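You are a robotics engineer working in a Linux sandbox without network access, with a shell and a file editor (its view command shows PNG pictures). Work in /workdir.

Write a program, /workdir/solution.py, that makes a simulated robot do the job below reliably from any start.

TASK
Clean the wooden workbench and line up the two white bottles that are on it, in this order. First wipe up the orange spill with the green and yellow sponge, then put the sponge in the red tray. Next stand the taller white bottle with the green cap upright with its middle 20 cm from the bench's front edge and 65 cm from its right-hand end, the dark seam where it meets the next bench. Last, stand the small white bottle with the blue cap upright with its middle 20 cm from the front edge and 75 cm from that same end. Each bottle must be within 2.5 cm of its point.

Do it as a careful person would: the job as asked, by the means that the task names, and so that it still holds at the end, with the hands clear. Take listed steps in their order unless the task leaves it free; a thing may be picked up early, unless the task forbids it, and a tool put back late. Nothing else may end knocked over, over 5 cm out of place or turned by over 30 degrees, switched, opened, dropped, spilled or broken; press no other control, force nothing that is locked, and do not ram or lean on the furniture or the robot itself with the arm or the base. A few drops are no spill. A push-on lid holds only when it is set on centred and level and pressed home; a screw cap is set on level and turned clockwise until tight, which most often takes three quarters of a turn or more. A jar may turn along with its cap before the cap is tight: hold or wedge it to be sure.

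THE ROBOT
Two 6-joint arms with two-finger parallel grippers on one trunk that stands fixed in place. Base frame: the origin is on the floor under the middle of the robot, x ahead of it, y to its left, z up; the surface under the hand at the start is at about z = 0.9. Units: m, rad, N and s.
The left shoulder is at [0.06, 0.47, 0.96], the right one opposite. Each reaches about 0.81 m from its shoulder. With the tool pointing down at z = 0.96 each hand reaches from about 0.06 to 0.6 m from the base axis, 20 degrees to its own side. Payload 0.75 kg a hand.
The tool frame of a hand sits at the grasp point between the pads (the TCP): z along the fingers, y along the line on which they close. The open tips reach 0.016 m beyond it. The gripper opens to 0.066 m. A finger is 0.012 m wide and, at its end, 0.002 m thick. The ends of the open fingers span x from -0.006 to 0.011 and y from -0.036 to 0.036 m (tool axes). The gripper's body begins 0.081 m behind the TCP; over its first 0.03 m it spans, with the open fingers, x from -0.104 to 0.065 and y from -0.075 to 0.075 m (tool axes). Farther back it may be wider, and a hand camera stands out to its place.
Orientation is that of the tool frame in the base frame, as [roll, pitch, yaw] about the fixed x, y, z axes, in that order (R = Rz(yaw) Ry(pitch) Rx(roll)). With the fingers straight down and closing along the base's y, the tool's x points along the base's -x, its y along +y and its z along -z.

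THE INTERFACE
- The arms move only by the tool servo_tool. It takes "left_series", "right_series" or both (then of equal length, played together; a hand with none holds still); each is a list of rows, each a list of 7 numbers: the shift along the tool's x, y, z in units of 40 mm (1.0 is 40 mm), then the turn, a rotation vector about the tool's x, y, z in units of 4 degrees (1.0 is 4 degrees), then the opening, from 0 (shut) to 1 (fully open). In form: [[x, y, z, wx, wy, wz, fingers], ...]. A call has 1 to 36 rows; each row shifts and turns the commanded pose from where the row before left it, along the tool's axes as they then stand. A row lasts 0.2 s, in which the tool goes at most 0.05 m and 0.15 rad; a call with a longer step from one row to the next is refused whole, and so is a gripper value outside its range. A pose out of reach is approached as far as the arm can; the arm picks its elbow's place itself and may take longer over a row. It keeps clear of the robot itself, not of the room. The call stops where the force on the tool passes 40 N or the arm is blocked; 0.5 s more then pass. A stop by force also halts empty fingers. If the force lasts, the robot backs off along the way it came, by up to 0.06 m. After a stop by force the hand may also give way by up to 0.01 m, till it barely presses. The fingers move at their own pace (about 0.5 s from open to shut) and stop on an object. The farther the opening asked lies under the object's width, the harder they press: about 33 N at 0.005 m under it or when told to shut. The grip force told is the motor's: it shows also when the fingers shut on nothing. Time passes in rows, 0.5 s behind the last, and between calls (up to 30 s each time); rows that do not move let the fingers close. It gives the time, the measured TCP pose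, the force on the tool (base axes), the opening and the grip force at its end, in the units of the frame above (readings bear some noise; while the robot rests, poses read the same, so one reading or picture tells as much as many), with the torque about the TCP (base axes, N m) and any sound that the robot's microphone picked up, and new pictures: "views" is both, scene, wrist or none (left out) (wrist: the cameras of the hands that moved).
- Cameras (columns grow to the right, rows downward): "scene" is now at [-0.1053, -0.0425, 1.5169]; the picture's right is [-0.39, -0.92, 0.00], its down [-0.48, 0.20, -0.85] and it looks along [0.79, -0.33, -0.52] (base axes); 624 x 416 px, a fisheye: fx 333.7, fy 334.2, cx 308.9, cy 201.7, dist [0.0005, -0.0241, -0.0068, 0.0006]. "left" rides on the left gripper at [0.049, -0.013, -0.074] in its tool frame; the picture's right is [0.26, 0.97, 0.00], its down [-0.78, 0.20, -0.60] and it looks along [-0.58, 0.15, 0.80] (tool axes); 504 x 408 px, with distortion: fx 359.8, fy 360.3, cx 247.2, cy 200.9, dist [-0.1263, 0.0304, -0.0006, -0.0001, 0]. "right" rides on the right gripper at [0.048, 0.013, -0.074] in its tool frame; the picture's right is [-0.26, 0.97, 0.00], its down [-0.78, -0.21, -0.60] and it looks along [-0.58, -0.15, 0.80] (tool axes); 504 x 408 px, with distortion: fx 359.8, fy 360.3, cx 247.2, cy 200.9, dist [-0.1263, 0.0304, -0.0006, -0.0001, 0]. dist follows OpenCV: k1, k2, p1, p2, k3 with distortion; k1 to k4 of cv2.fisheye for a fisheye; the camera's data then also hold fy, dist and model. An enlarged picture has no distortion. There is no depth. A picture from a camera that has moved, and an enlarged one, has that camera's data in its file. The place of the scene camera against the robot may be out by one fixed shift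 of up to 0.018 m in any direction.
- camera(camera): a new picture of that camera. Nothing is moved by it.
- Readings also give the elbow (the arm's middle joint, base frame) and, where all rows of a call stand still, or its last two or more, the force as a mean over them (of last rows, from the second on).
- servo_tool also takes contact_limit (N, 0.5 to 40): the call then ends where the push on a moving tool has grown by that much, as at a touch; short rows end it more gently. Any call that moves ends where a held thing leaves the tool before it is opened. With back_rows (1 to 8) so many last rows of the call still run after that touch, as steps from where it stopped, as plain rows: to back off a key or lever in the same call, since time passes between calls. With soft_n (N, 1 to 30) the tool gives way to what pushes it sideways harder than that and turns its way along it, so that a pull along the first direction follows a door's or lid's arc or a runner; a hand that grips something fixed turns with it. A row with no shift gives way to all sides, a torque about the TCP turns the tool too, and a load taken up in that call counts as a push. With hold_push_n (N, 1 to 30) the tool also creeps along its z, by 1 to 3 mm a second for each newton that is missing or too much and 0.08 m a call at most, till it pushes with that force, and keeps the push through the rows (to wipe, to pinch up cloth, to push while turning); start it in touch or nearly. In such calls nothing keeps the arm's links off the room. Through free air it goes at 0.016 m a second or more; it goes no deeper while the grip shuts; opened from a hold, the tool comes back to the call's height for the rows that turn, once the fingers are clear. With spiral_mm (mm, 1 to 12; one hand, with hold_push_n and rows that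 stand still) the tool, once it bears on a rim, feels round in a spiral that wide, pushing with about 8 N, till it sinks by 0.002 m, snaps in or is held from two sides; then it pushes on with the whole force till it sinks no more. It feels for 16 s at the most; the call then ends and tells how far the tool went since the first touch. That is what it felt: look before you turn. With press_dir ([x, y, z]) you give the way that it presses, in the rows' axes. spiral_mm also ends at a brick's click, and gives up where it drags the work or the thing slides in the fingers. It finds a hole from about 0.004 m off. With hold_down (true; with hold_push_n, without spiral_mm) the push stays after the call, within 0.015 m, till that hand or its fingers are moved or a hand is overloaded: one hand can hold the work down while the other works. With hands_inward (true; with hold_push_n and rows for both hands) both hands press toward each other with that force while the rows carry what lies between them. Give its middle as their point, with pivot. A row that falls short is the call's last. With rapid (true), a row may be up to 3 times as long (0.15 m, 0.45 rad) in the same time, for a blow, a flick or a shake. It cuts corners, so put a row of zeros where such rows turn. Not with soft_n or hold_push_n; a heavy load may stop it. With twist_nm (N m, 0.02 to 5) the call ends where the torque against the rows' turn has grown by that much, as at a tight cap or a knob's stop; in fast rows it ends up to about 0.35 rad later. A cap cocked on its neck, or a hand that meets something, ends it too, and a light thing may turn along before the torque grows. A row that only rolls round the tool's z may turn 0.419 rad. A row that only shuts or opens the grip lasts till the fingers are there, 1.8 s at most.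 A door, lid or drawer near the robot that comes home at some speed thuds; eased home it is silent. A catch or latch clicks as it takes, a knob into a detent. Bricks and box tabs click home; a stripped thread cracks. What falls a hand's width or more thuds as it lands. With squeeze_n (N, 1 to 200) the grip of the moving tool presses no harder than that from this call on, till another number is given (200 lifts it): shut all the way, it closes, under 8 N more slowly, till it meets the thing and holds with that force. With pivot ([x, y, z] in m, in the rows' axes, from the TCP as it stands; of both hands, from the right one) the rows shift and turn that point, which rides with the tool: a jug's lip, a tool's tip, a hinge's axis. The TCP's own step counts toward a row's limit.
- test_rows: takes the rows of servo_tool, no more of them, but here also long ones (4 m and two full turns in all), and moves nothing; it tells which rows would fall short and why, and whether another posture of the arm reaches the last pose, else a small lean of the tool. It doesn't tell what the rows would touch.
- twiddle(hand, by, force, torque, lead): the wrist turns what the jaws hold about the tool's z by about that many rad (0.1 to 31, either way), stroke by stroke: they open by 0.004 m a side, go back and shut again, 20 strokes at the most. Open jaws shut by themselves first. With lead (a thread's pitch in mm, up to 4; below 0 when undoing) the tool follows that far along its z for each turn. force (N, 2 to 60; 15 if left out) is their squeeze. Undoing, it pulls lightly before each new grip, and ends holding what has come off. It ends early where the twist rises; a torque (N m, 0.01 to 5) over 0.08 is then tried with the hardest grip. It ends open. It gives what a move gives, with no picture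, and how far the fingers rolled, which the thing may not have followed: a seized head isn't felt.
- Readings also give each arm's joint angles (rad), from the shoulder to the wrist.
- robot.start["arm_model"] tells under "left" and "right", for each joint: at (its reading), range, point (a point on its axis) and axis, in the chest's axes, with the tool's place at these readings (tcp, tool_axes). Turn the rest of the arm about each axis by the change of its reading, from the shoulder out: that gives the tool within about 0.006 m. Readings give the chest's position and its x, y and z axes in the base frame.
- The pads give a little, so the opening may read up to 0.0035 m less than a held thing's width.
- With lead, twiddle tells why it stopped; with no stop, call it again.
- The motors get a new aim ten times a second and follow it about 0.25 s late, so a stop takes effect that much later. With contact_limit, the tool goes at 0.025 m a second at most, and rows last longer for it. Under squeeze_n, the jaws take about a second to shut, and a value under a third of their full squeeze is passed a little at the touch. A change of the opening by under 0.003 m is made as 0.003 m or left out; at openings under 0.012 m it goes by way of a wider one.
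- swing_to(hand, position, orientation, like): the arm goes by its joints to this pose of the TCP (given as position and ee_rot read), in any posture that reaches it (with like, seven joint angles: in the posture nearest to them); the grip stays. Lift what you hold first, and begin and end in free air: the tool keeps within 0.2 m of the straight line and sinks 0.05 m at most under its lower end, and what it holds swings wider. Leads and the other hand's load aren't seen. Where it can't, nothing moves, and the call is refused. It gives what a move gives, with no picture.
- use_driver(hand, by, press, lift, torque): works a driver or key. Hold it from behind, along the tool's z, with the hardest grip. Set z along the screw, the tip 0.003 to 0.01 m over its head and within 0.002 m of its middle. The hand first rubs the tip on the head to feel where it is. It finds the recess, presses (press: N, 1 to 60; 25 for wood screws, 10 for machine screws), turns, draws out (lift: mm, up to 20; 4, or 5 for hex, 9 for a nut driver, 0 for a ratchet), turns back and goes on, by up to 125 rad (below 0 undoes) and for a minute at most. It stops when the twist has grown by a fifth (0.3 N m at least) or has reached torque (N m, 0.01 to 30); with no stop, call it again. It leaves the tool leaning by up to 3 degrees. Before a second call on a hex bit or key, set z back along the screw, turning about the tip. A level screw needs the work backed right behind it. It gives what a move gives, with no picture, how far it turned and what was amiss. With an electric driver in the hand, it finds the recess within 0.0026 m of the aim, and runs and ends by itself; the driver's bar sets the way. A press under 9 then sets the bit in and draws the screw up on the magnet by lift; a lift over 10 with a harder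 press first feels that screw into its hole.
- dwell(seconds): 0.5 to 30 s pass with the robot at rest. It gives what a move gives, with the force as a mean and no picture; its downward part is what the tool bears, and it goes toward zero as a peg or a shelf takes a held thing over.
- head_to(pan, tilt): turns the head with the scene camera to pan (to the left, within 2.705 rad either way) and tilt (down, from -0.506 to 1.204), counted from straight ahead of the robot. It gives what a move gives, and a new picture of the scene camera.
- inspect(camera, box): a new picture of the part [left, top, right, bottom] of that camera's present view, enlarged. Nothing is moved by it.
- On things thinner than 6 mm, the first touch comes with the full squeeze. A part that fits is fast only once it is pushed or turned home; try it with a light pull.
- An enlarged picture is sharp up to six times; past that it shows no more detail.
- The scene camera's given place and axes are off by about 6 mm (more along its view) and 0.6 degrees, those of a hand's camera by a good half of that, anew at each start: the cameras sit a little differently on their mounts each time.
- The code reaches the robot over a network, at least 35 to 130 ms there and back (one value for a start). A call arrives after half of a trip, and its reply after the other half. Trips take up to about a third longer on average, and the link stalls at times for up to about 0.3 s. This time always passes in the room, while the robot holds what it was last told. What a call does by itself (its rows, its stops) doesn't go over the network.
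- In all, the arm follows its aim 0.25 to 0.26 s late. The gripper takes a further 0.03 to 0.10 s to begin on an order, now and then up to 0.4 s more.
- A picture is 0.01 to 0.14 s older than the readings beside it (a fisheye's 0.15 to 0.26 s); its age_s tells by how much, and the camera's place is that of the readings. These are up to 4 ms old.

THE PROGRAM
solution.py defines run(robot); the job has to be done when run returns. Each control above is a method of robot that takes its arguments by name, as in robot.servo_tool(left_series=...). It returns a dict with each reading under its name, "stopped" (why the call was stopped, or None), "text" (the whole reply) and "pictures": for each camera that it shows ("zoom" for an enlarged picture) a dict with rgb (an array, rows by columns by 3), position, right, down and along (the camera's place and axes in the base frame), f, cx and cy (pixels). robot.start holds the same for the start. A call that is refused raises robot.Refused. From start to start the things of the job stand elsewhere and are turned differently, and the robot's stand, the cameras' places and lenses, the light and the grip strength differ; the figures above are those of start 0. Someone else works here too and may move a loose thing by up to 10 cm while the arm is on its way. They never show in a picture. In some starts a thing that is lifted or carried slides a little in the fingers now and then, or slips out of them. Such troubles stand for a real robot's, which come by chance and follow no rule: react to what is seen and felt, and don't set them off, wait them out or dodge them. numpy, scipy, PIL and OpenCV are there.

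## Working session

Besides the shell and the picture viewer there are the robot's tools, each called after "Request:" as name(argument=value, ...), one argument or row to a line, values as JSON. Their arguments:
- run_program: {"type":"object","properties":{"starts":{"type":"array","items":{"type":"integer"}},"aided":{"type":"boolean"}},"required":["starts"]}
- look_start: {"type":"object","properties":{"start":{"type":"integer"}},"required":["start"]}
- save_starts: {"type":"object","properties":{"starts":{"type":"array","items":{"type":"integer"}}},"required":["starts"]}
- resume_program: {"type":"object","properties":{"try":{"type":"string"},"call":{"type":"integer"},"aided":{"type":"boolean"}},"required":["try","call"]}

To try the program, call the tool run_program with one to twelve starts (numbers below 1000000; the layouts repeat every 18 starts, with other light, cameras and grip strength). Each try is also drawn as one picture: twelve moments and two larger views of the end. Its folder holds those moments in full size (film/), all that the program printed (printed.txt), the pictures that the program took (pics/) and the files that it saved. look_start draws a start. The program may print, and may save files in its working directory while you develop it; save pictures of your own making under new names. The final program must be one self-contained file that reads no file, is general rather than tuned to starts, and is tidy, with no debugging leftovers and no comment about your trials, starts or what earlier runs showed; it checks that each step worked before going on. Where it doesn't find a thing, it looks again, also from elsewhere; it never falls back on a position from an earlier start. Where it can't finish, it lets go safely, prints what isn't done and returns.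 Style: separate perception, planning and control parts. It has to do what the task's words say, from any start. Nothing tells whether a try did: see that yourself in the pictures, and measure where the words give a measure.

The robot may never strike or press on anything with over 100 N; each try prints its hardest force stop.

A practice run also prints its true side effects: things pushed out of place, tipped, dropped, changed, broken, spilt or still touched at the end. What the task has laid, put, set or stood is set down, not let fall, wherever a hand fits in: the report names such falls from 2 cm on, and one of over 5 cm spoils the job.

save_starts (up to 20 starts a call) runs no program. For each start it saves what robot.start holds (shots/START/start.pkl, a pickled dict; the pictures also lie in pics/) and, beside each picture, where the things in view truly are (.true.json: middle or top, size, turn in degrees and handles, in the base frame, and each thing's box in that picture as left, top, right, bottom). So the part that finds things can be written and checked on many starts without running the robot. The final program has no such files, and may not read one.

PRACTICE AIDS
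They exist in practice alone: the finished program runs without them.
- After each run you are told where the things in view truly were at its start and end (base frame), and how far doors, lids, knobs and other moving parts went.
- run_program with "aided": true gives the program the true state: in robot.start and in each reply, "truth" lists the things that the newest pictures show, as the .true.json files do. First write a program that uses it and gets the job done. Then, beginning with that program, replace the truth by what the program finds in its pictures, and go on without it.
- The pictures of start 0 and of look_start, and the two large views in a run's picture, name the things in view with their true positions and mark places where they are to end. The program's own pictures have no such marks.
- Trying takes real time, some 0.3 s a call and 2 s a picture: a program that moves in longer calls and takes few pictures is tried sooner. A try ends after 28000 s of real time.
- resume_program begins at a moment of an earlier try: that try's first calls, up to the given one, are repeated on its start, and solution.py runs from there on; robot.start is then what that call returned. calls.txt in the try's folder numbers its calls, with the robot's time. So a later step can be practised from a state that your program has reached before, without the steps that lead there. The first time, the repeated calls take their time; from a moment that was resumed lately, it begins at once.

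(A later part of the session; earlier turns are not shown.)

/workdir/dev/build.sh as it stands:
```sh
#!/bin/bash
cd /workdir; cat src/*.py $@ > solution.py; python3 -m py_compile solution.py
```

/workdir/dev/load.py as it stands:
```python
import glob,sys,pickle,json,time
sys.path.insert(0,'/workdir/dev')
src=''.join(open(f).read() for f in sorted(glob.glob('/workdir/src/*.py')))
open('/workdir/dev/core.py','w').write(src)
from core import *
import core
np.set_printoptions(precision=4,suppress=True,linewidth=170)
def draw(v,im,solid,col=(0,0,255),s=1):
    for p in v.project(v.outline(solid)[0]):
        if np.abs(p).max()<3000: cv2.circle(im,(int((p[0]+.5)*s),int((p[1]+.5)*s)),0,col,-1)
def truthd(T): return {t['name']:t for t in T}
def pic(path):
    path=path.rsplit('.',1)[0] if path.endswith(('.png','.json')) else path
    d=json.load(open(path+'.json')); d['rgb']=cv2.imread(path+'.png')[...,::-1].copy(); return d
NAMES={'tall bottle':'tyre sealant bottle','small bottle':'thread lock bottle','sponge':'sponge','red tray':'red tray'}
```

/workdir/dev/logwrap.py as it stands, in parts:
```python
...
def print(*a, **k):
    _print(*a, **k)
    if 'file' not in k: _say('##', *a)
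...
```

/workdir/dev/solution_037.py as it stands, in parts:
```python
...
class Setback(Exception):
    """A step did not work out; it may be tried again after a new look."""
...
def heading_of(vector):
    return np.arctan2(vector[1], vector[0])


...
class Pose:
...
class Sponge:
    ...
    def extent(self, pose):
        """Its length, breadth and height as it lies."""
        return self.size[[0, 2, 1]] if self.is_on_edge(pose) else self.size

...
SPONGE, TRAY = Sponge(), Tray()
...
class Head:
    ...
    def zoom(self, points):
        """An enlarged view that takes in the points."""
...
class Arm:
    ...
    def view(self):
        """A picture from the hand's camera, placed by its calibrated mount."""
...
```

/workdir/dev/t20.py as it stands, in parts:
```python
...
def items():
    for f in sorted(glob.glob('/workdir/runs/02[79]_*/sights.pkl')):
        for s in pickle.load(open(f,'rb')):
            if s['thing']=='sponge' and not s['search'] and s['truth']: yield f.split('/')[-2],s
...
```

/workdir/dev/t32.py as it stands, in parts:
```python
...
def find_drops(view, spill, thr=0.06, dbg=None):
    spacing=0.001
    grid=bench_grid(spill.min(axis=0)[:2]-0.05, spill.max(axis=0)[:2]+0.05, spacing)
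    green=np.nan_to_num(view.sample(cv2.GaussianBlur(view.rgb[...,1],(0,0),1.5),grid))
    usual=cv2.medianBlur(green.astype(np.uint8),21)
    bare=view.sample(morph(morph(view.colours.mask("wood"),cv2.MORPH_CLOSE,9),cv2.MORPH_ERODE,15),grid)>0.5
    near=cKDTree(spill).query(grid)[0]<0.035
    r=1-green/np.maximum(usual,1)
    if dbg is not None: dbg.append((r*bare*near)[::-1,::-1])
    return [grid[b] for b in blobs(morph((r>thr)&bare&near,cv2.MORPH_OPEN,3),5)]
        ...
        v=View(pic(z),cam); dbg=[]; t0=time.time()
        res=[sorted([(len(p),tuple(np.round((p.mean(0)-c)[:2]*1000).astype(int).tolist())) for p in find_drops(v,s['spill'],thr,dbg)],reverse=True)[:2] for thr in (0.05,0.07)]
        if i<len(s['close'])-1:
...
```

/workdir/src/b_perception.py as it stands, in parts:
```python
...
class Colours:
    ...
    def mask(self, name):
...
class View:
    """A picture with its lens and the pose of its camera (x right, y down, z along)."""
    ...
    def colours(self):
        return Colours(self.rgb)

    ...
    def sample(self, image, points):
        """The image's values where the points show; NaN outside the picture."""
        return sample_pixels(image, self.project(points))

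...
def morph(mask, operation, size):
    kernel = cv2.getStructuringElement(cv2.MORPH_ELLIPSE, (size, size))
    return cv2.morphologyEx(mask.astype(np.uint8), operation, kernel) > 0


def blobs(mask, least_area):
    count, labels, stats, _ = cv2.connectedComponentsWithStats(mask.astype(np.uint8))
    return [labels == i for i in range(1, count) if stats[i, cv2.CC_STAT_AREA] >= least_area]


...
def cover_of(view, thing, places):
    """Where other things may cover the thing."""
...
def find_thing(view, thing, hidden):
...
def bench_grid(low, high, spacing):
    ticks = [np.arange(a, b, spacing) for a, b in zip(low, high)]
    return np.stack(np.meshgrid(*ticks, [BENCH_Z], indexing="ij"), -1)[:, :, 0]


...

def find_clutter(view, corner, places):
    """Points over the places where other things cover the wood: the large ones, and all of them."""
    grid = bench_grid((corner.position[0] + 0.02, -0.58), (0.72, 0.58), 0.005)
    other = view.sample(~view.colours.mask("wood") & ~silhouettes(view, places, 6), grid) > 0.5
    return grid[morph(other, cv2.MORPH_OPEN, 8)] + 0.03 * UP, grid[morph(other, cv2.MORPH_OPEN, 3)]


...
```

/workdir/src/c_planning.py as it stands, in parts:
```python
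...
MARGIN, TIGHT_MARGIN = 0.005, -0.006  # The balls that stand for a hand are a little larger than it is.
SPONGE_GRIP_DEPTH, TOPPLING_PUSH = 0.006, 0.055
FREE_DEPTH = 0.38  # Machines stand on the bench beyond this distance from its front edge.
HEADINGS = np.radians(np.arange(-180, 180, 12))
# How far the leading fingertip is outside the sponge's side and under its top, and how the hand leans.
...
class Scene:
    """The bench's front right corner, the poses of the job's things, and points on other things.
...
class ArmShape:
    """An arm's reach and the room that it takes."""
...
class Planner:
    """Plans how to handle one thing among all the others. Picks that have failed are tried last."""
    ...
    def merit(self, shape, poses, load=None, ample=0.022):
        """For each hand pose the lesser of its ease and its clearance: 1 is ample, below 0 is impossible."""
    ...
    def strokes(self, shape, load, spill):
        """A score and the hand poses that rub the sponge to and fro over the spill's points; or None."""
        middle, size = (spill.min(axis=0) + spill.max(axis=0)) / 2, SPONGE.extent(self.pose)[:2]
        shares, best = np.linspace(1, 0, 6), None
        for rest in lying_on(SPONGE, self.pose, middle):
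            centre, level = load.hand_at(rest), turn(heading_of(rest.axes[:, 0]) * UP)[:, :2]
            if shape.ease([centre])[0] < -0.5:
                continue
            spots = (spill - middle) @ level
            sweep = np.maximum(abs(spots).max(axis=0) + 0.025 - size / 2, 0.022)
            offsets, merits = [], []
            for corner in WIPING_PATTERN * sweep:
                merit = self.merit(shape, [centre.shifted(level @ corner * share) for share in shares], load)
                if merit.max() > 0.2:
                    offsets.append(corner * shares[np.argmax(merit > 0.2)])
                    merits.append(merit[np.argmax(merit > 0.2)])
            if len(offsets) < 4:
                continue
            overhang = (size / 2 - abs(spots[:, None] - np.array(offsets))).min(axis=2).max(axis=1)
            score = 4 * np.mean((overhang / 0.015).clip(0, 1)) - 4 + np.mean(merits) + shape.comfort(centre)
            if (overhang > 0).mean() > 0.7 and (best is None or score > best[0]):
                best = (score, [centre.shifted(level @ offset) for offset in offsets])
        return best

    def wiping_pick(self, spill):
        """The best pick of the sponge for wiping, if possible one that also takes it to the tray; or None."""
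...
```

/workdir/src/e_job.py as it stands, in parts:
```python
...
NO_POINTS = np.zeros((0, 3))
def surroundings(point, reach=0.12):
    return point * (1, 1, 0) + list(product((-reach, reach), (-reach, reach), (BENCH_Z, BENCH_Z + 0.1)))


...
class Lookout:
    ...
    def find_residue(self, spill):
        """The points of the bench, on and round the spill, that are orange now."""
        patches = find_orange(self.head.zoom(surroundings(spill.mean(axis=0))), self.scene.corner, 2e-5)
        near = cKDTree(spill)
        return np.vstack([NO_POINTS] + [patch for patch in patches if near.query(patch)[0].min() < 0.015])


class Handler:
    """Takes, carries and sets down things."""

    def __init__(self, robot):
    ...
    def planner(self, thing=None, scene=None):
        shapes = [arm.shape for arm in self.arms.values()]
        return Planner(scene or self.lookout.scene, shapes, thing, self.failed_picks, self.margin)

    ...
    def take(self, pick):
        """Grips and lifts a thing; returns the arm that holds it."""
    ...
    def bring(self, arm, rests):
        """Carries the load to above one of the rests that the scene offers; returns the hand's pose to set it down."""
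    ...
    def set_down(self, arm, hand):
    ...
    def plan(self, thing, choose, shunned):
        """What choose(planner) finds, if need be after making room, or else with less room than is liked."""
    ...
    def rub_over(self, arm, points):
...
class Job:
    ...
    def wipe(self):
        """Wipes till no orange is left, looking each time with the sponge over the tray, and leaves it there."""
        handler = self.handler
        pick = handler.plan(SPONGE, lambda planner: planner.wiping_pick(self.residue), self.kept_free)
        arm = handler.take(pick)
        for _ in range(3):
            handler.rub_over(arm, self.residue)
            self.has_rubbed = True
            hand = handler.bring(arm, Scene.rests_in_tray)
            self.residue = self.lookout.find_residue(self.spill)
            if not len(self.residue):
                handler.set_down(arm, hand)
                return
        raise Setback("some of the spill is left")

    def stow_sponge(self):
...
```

View /tmp/c.png

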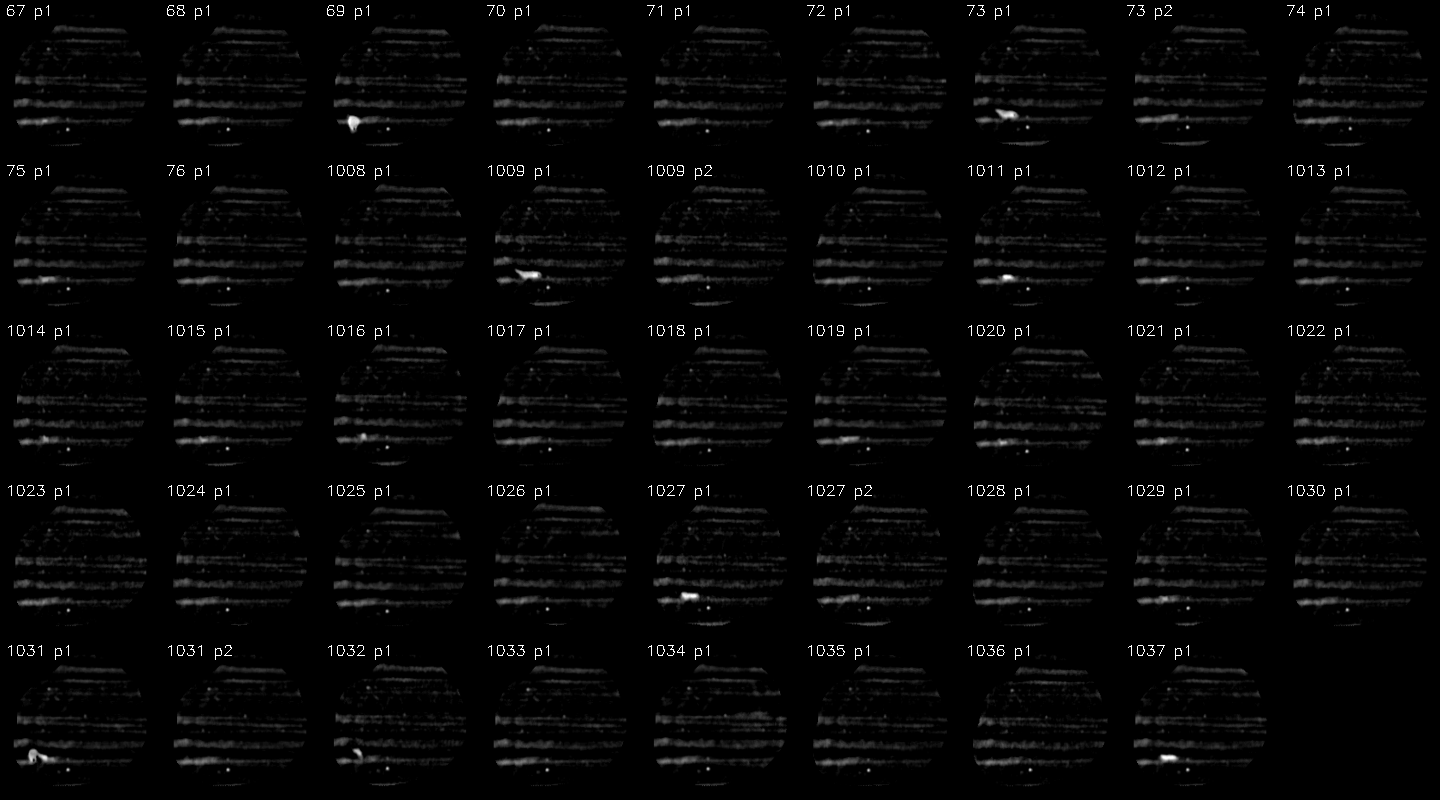

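```bash
cd /workdir/dev && python3 - <<'EOF'
s=open('t32.py').read()
s=s.replace("usual=cv2.medianBlur(green.astype(np.uint8),21)","usual=np.minimum(*(ndimage.median_filter(green,size) for size in ((51,1),(1,51))))").replace("(0.05,0.07)","(0.045,0.06)").replace("-0.05, spill.max(axis=0)[:2]+0.05","-0.065, spill.max(axis=0)[:2]+0.065")
open('t32.py','w').write(s)
EOF
python3 t32.py
```

```text
start67 0 [[(5, (36, 37))], []]
start68 0 [[(8, (-25, 76)), (5, (-50, 14))], []]
start69 0 [[(181, (-43, 55)), (5, (36, 36))], [(160, (-43, 55))]]
start70 0 [[], []]
start71 0 [[], []]
start72 0 [[(5, (-51, 15))], [(5, (-51, 15))]]
start73 0 [[(197, (-35, 38)), (8, (37, 36))], [(181, (-35, 38))]]
start73 1 [[(5, (36, 36)), (5, (-50, 14))], []]
start74 0 [[(5, (37, 36))], []]
start75 0 [[(31, (-40, 41)), (8, (-39, 33))], [(5, (-39, 38))]]
start76 0 [[(14, (-26, 76)), (5, (36, 37))], []]
start1008 0 [[], []]
start1009 0 [[(175, (-36, 38)), (5, (37, 36))], [(144, (-36, 37))]]
start1009 1 [[(5, (37, 36)), (5, (-50, 14))], []]
start1010 0 [[(5, (37, 36)), (5, (-50, 14))], []]
start1011 0 [[(82, (-38, 39)), (8, (-25, 76))], [(71, (-38, 38))]]
start1012 0 [[(9, (-41, 41)), (5, (36, 37))], []]
start1013 0 [[], []]
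start1014 0 [[(29, (-39, 42))], [(16, (-38, 42))]]
start1015 0 [[(8, (-41, 42)), (5, (36, 37))], []]
start1016 0 [[(41, (-37, 42)), (5, (37, 37))], [(31, (-37, 42))]]
start1017 0 [[(8, (-25, 76)), (5, (37, 37))], []]
start1018 0 [[], []]
start1019 0 [[(23, (-40, 40)), (11, (-39, 33))], []]
start1020 0 [[(19, (-42, 43))], []]
start1021 0 [[(14, (-40, 44)), (5, (-49, 15))], []]
start1022 0 [[(5, (37, 37)), (5, (-25, 76))], []]
start1023 0 [[], []]
start1024 0 [[(5, (-50, 15))], []]
start1025 0 [[], []]
start1026 0 [[], []]
start1027 0 [[(143, (-37, 37)), (11, (-26, 75))], [(132, (-37, 37))]]
start1027 1 [[(8, (-38, 32)), (5, (36, 36))], [(5, (36, 36))]]
start1028 0 [[(5, (37, 36))], []]
start1029 0 [[(15, (-40, 41))], [(5, (-40, 41))]]
start1030 0 [[(5, (-51, 14))], []]
start1031 0 [[(200, (-35, 52)), (5, (-25, 77))], [(170, (-35, 52))]]
start1031 1 [[(5, (37, 37)), (5, (-50, 15))], []]
start1032 0 [[(77, (-33, 48)), (5, (38, 37))], [(57, (-33, 48))]]
start1033 0 [[(5, (36, 36)), (5, (-51, 14))], []]
start1034 0 [[(5, (37, 37))], []]
start1035 0 [[(5, (37, 37))], []]
start1036 0 [[], []]
start1037 0 [[(113, (-37, 38)), (5, (-25, 77))], [(104, (-37, 38))]]
```

View /tmp/c.png

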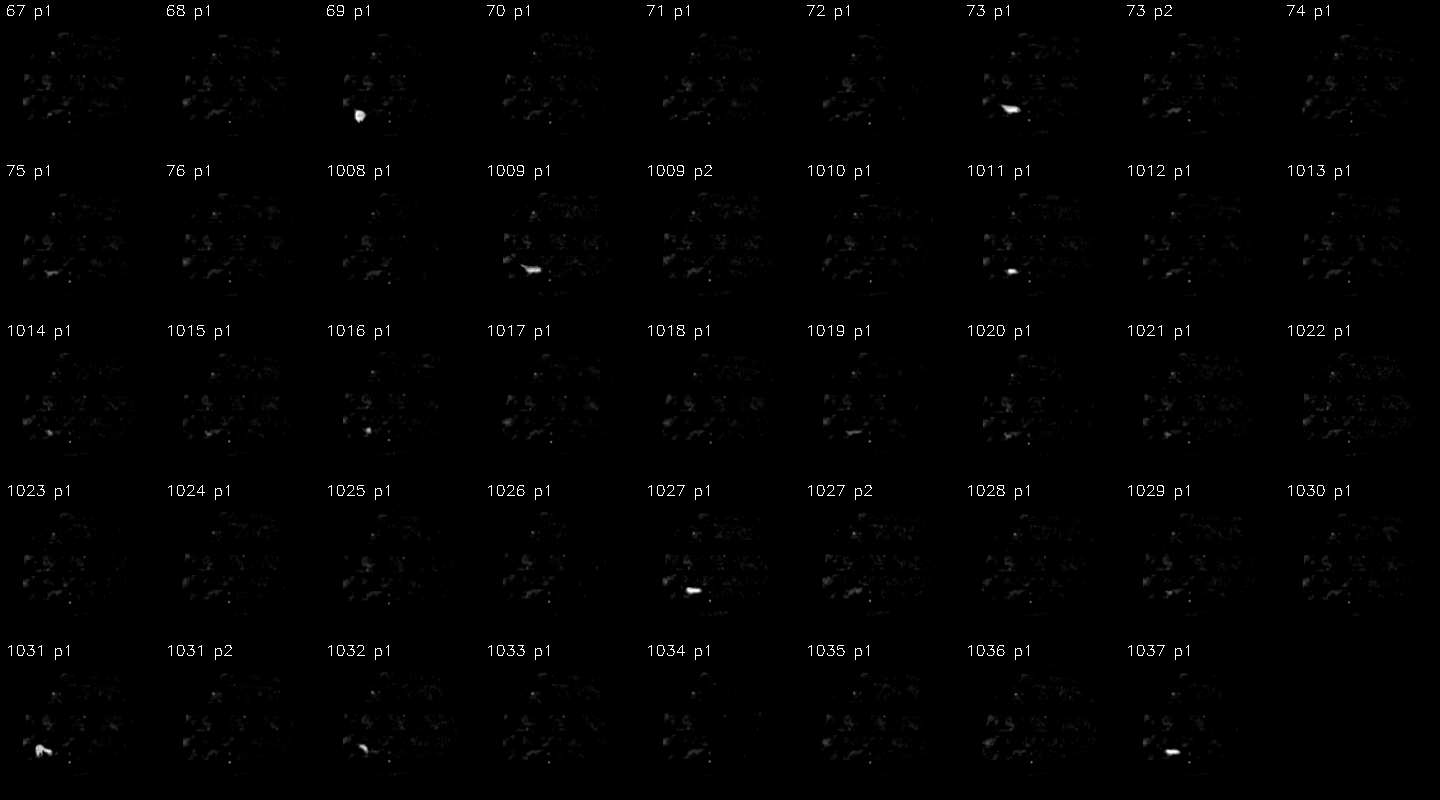

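```bash
cd /workdir && grep -l wiping_pick dev/t*.py; python3 - <<'EOF'
import re
def sub(path, old, new):
    s=open(path).read(); assert s.count(old)==1,(path,old); open(path,'w').write(s.replace(old,new))
sub('src/b_perception.py','''def find_clutter(view, corner, places):''','''def find_drops(view, spill):
    """Points all over the wet marks on and round a spill's place.

    They are too thin to look orange, but darker than the wood both along and across its grain.
    """
    spacing = 0.001
    grid = bench_grid(spill.min(axis=0)[:2] - 0.065, spill.max(axis=0)[:2] + 0.065, spacing)
    shade = np.nan_to_num(view.sample(cv2.GaussianBlur(view.rgb[..., 1], (0, 0), 1.5), grid))
    usual = np.minimum(ndimage.median_filter(shade, (51, 1)), ndimage.median_filter(shade, (1, 51)))
    bare = morph(morph(view.colours.mask("wood"), cv2.MORPH_CLOSE, 9), cv2.MORPH_ERODE, 15)
    wet = (shade < 0.95 * usual) & (view.sample(bare, grid) > 0.5) & (cKDTree(spill).query(grid)[0] < 0.035)
    return [grid[patch] for patch in blobs(morph(wet, cv2.MORPH_OPEN, 3), 2.5e-5 / spacing**2)]


def find_clutter(view, corner, places):''')
sub('src/c_planning.py','''SPONGE_GRIP_DEPTH, TOPPLING_PUSH = 0.006, 0.055
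''','''SPONGE_GRIP_DEPTH, TOPPLING_PUSH = 0.006, 0.055
GRIPPED_FOOTPRINT = (1, 0.65)  # The shares of its length and breadth that the squeezed sponge covers.
''')
sub('src/c_planning.py','''        middle, size = (spill.min(axis=0) + spill.max(axis=0)) / 2, SPONGE.extent(self.pose)[:2]
''','''        middle, size = (spill.min(axis=0) + spill.max(axis=0)) / 2, SPONGE.extent(self.pose)[:2] * GRIPPED_FOOTPRINT
''')
sub('src/c_planning.py','''            overhang = (size / 2 - abs(spots[:, None] - np.array(offsets))).min(axis=2).max(axis=1)
''','''            track = np.linspace(offsets[:-1], offsets[1:], 9).reshape(-1, 2)
            overhang = (size / 2 - abs(spots[::4, None] - track)).min(axis=2).max(axis=1)
''')
sub('src/e_job.py','''        return np.vstack([NO_POINTS] + [patch for patch in patches if near.query(patch)[0].min() < 0.015])
''','''        return np.vstack([NO_POINTS] + [patch for patch in patches if near.query(patch)[0].min() < 0.015])

    def find_drops(self, spill):
        """The points of the bench, on and round the spill, that look wet now."""
        return np.vstack([NO_POINTS] + find_drops(self.head.zoom(surroundings(spill.mean(axis=0))), spill))
''')
sub('src/e_job.py','''        """Wipes till no orange is left, looking each time with the sponge over the tray, and leaves it there."""
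        handler = self.handler
        pick = handler.plan(SPONGE, lambda planner: planner.wiping_pick(self.residue), self.kept_free)
        arm = handler.take(pick)
        for _ in range(3):
            handler.rub_over(arm, self.residue)
            self.has_rubbed = True
            hand = handler.bring(arm, Scene.rests_in_tray)
            self.residue = self.lookout.find_residue(self.spill)
            if not len(self.residue):
                handler.set_down(arm, hand)
                return
        raise Setback("some of the spill is left")
''','''        """Wipes till the wood is dry, looking each time with the sponge over the tray, and leaves it there.

        A dark mark that is not orange and does not go away is taken for a part of the wood or for a shadow.
        """
        handler, wet = self.handler, self.residue
        arm = handler.take(handler.plan(SPONGE, lambda planner: planner.wiping_pick(wet), self.kept_free))
        for _ in range(3):
            handler.rub_over(arm, wet)
            self.has_rubbed = True
            hand = handler.bring(arm, Scene.rests_in_tray)
            self.residue = self.lookout.find_residue(self.spill)
            wet = np.vstack([self.residue, self.lookout.find_drops(self.spill)])
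            if not len(wet) or not handler.planner(SPONGE).strokes(arm.shape, arm.load, wet):
                break
        if len(self.residue):
            raise Setback("some of the spill is left")
        handler.set_down(arm, hand)
''')
EOF
cd dev && cat > t33.py <<'EOF'
from load import *
import importlib.util
open('/tmp/oldcore.py','w').write(open('/workdir/dev/solution_037.py').read())
sys.path.insert(0,'/tmp'); import oldcore
S=pickle.load(open('/tmp/spills.pkl','rb'))
start=pickle.load(open(sorted(glob.glob('/workdir/shots/*/start.pkl'))[0],'rb'))
for k,s in S.items():
    if not k.startswith(('037','038')): continue
    row=k
    for m in (oldcore,core):
        cam=m.Pose(*s['cam']); corner=m.Pose(*s['corner']); v=m.View(pic(s['before']),cam); places={}
        for th in m.THINGS*2:
            if th not in places:
                p=m.find_thing(v,th,m.cover_of(v,th,places))
                if p: places[th]=p
        scene=m.Scene(corner,places,*m.find_clutter(v,corner,places))
        pl=m.Planner(scene,[m.ArmShape(start,x) for x in('left','right')],m.SPONGE); t0=time.time()
        pick=pl.wiping_pick(s['spill'])
        if not pick: row+=' | none'; continue
        sc,st=pl.strokes(pick.shape,pick.load,s['spill']); c=np.array([(h@pick.load.hold).position for h in st]); a=(st[0]@pick.load.hold).axes
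        o=(c-c[-1])@a
        row+=f" | {pick.shape.side[0]} {np.degrees(m.heading_of(pick.hand.axes[:,1])-np.pi/2):5.0f} tilt {180-np.degrees(pick.hand.lean):3.0f} wipe {np.degrees(m.heading_of(st[0].axes[:,1])-np.pi/2):4.0f} sc {sc:5.2f} span {np.round(o.min(0)[:2]*1000)} {np.round(o.max(0)[:2]*1000)} mer {pl.merit(pick.shape,st,pick.load).min():.2f} {time.time()-t0:.1f}s"
    print(row)
EOF
python3 t33.py
```

```text
dev/t25.py
dev/t9.py
037_start1008 | r    67 tilt  25 wipe   48 sc  0.79 span [-22. -42.] [22. 42.] mer 0.54 4.3s | r    67 tilt  25 wipe   48 sc  0.77 span [-22. -54.] [22. 54.] mer 0.35 4.8s
037_start1009 | r    82 tilt  25 wipe   60 sc  0.64 span [-22. -40.] [13. 40.] mer 0.22 5.5s | r    82 tilt  30 wipe   60 sc  0.78 span [-22. -51.] [22. 51.] mer 0.31 5.7s
037_start1010 | r  -264 tilt  20 wipe   72 sc  0.69 span [-25. -40.] [25. 40.] mer 0.35 1.0s | r  -264 tilt  20 wipe   48 sc  0.84 span [-22. -60.] [22. 60.] mer 0.36 1.1s
037_start1011 | r    26 tilt  25 wipe   60 sc  0.88 span [-22. -41.] [22. 41.] mer 1.00 9.7s | r    26 tilt  25 wipe   48 sc  0.97 span [-22. -55.] [22. 55.] mer 1.00 12.4s
037_start1012 | r  -266 tilt  25 wipe   60 sc  0.90 span [-22. -40.] [22. 40.] mer 1.00 7.9s | r  -266 tilt  25 wipe   48 sc  0.98 span [-22. -54.] [22. 54.] mer 1.00 9.9s
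037_start1013 | r    19 tilt  25 wipe   60 sc  0.87 span [-22. -41.] [22. 41.] mer 1.00 2.7s | r    19 tilt  25 wipe   48 sc  1.00 span [-22. -56.] [22. 56.] mer 1.00 2.8s
037_start1014 | r  -266 tilt  25 wipe   48 sc  0.87 span [-22. -43.] [22. 43.] mer 0.96 3.9s | r  -266 tilt  25 wipe   48 sc  0.96 span [-22. -55.] [22. 55.] mer 0.75 4.0s
037_start1015 | r  -255 tilt  25 wipe   60 sc  0.89 span [-22. -41.] [22. 41.] mer 1.00 11.1s | r  -255 tilt  25 wipe   60 sc  0.95 span [-22. -52.] [22. 52.] mer 1.00 9.5s
037_start1016 | r    51 tilt  30 wipe   48 sc  0.73 span [-22. -41.] [22. 41.] mer 0.27 1.6s | r    51 tilt  30 wipe   48 sc  0.74 span [-22. -52.] [22. 52.] mer 0.27 1.8s
037_start1017 | r  -260 tilt  25 wipe   60 sc  0.76 span [-23. -45.] [23. 45.] mer 1.00 2.4s | r  -260 tilt  25 wipe   48 sc  0.99 span [-22. -59.] [22. 59.] mer 1.00 2.5s
037_start1018 | r    82 tilt  20 wipe   72 sc  0.84 span [-24. -40.] [24. 40.] mer 1.00 7.1s | r    82 tilt  20 wipe   48 sc  0.97 span [-22. -59.] [22. 59.] mer 1.00 5.4s
037_start1019 | r    37 tilt  25 wipe   60 sc  0.89 span [-22. -40.] [22. 40.] mer 0.86 3.4s | r    37 tilt  25 wipe   60 sc  0.91 span [-22. -51.] [22. 51.] mer 0.74 3.6s
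038_start1020 | r    33 tilt  25 wipe   48 sc  0.84 span [-22. -45.] [22. 45.] mer 1.00 8.5s | r    33 tilt  25 wipe   48 sc  0.96 span [-22. -56.] [22. 56.] mer 0.75 10.8s
038_start1021 | r    41 tilt  25 wipe   60 sc  0.90 span [-22. -40.] [22. 40.] mer 1.00 9.0s | r    41 tilt  25 wipe   48 sc  0.98 span [-22. -54.] [22. 54.] mer 1.00 6.7s
038_start1022 | r  -215 tilt  25 wipe   60 sc  0.88 span [-22. -41.] [22. 41.] mer 1.00 7.0s | r  -215 tilt  25 wipe   48 sc  0.97 span [-22. -55.] [22. 55.] mer 1.00 7.4s
038_start1023 | r     8 tilt  25 wipe   60 sc  0.80 span [-22. -41.] [22. 41.] mer 0.52 3.9s | r     8 tilt  25 wipe   48 sc  0.84 span [-22. -55.] [22. 55.] mer 0.34 5.8s
038_start1024 | r   -33 tilt  25 wipe   72 sc  0.76 span [-23. -37.] [23. 37.] mer 0.76 8.8s | r   -33 tilt  25 wipe   48 sc  0.88 span [-22. -58.] [22. 58.] mer 0.53 7.9s
038_start1025 | r    90 tilt  25 wipe   72 sc  0.81 span [-22. -39.] [22. 39.] mer 1.00 12.7s | r    90 tilt  25 wipe   48 sc  0.95 span [-22. -57.] [22. 57.] mer 0.88 10.6s
```

```bash
cd /workdir && dev/build.sh dev/logwrap.py && echo built
```

```text
built
```

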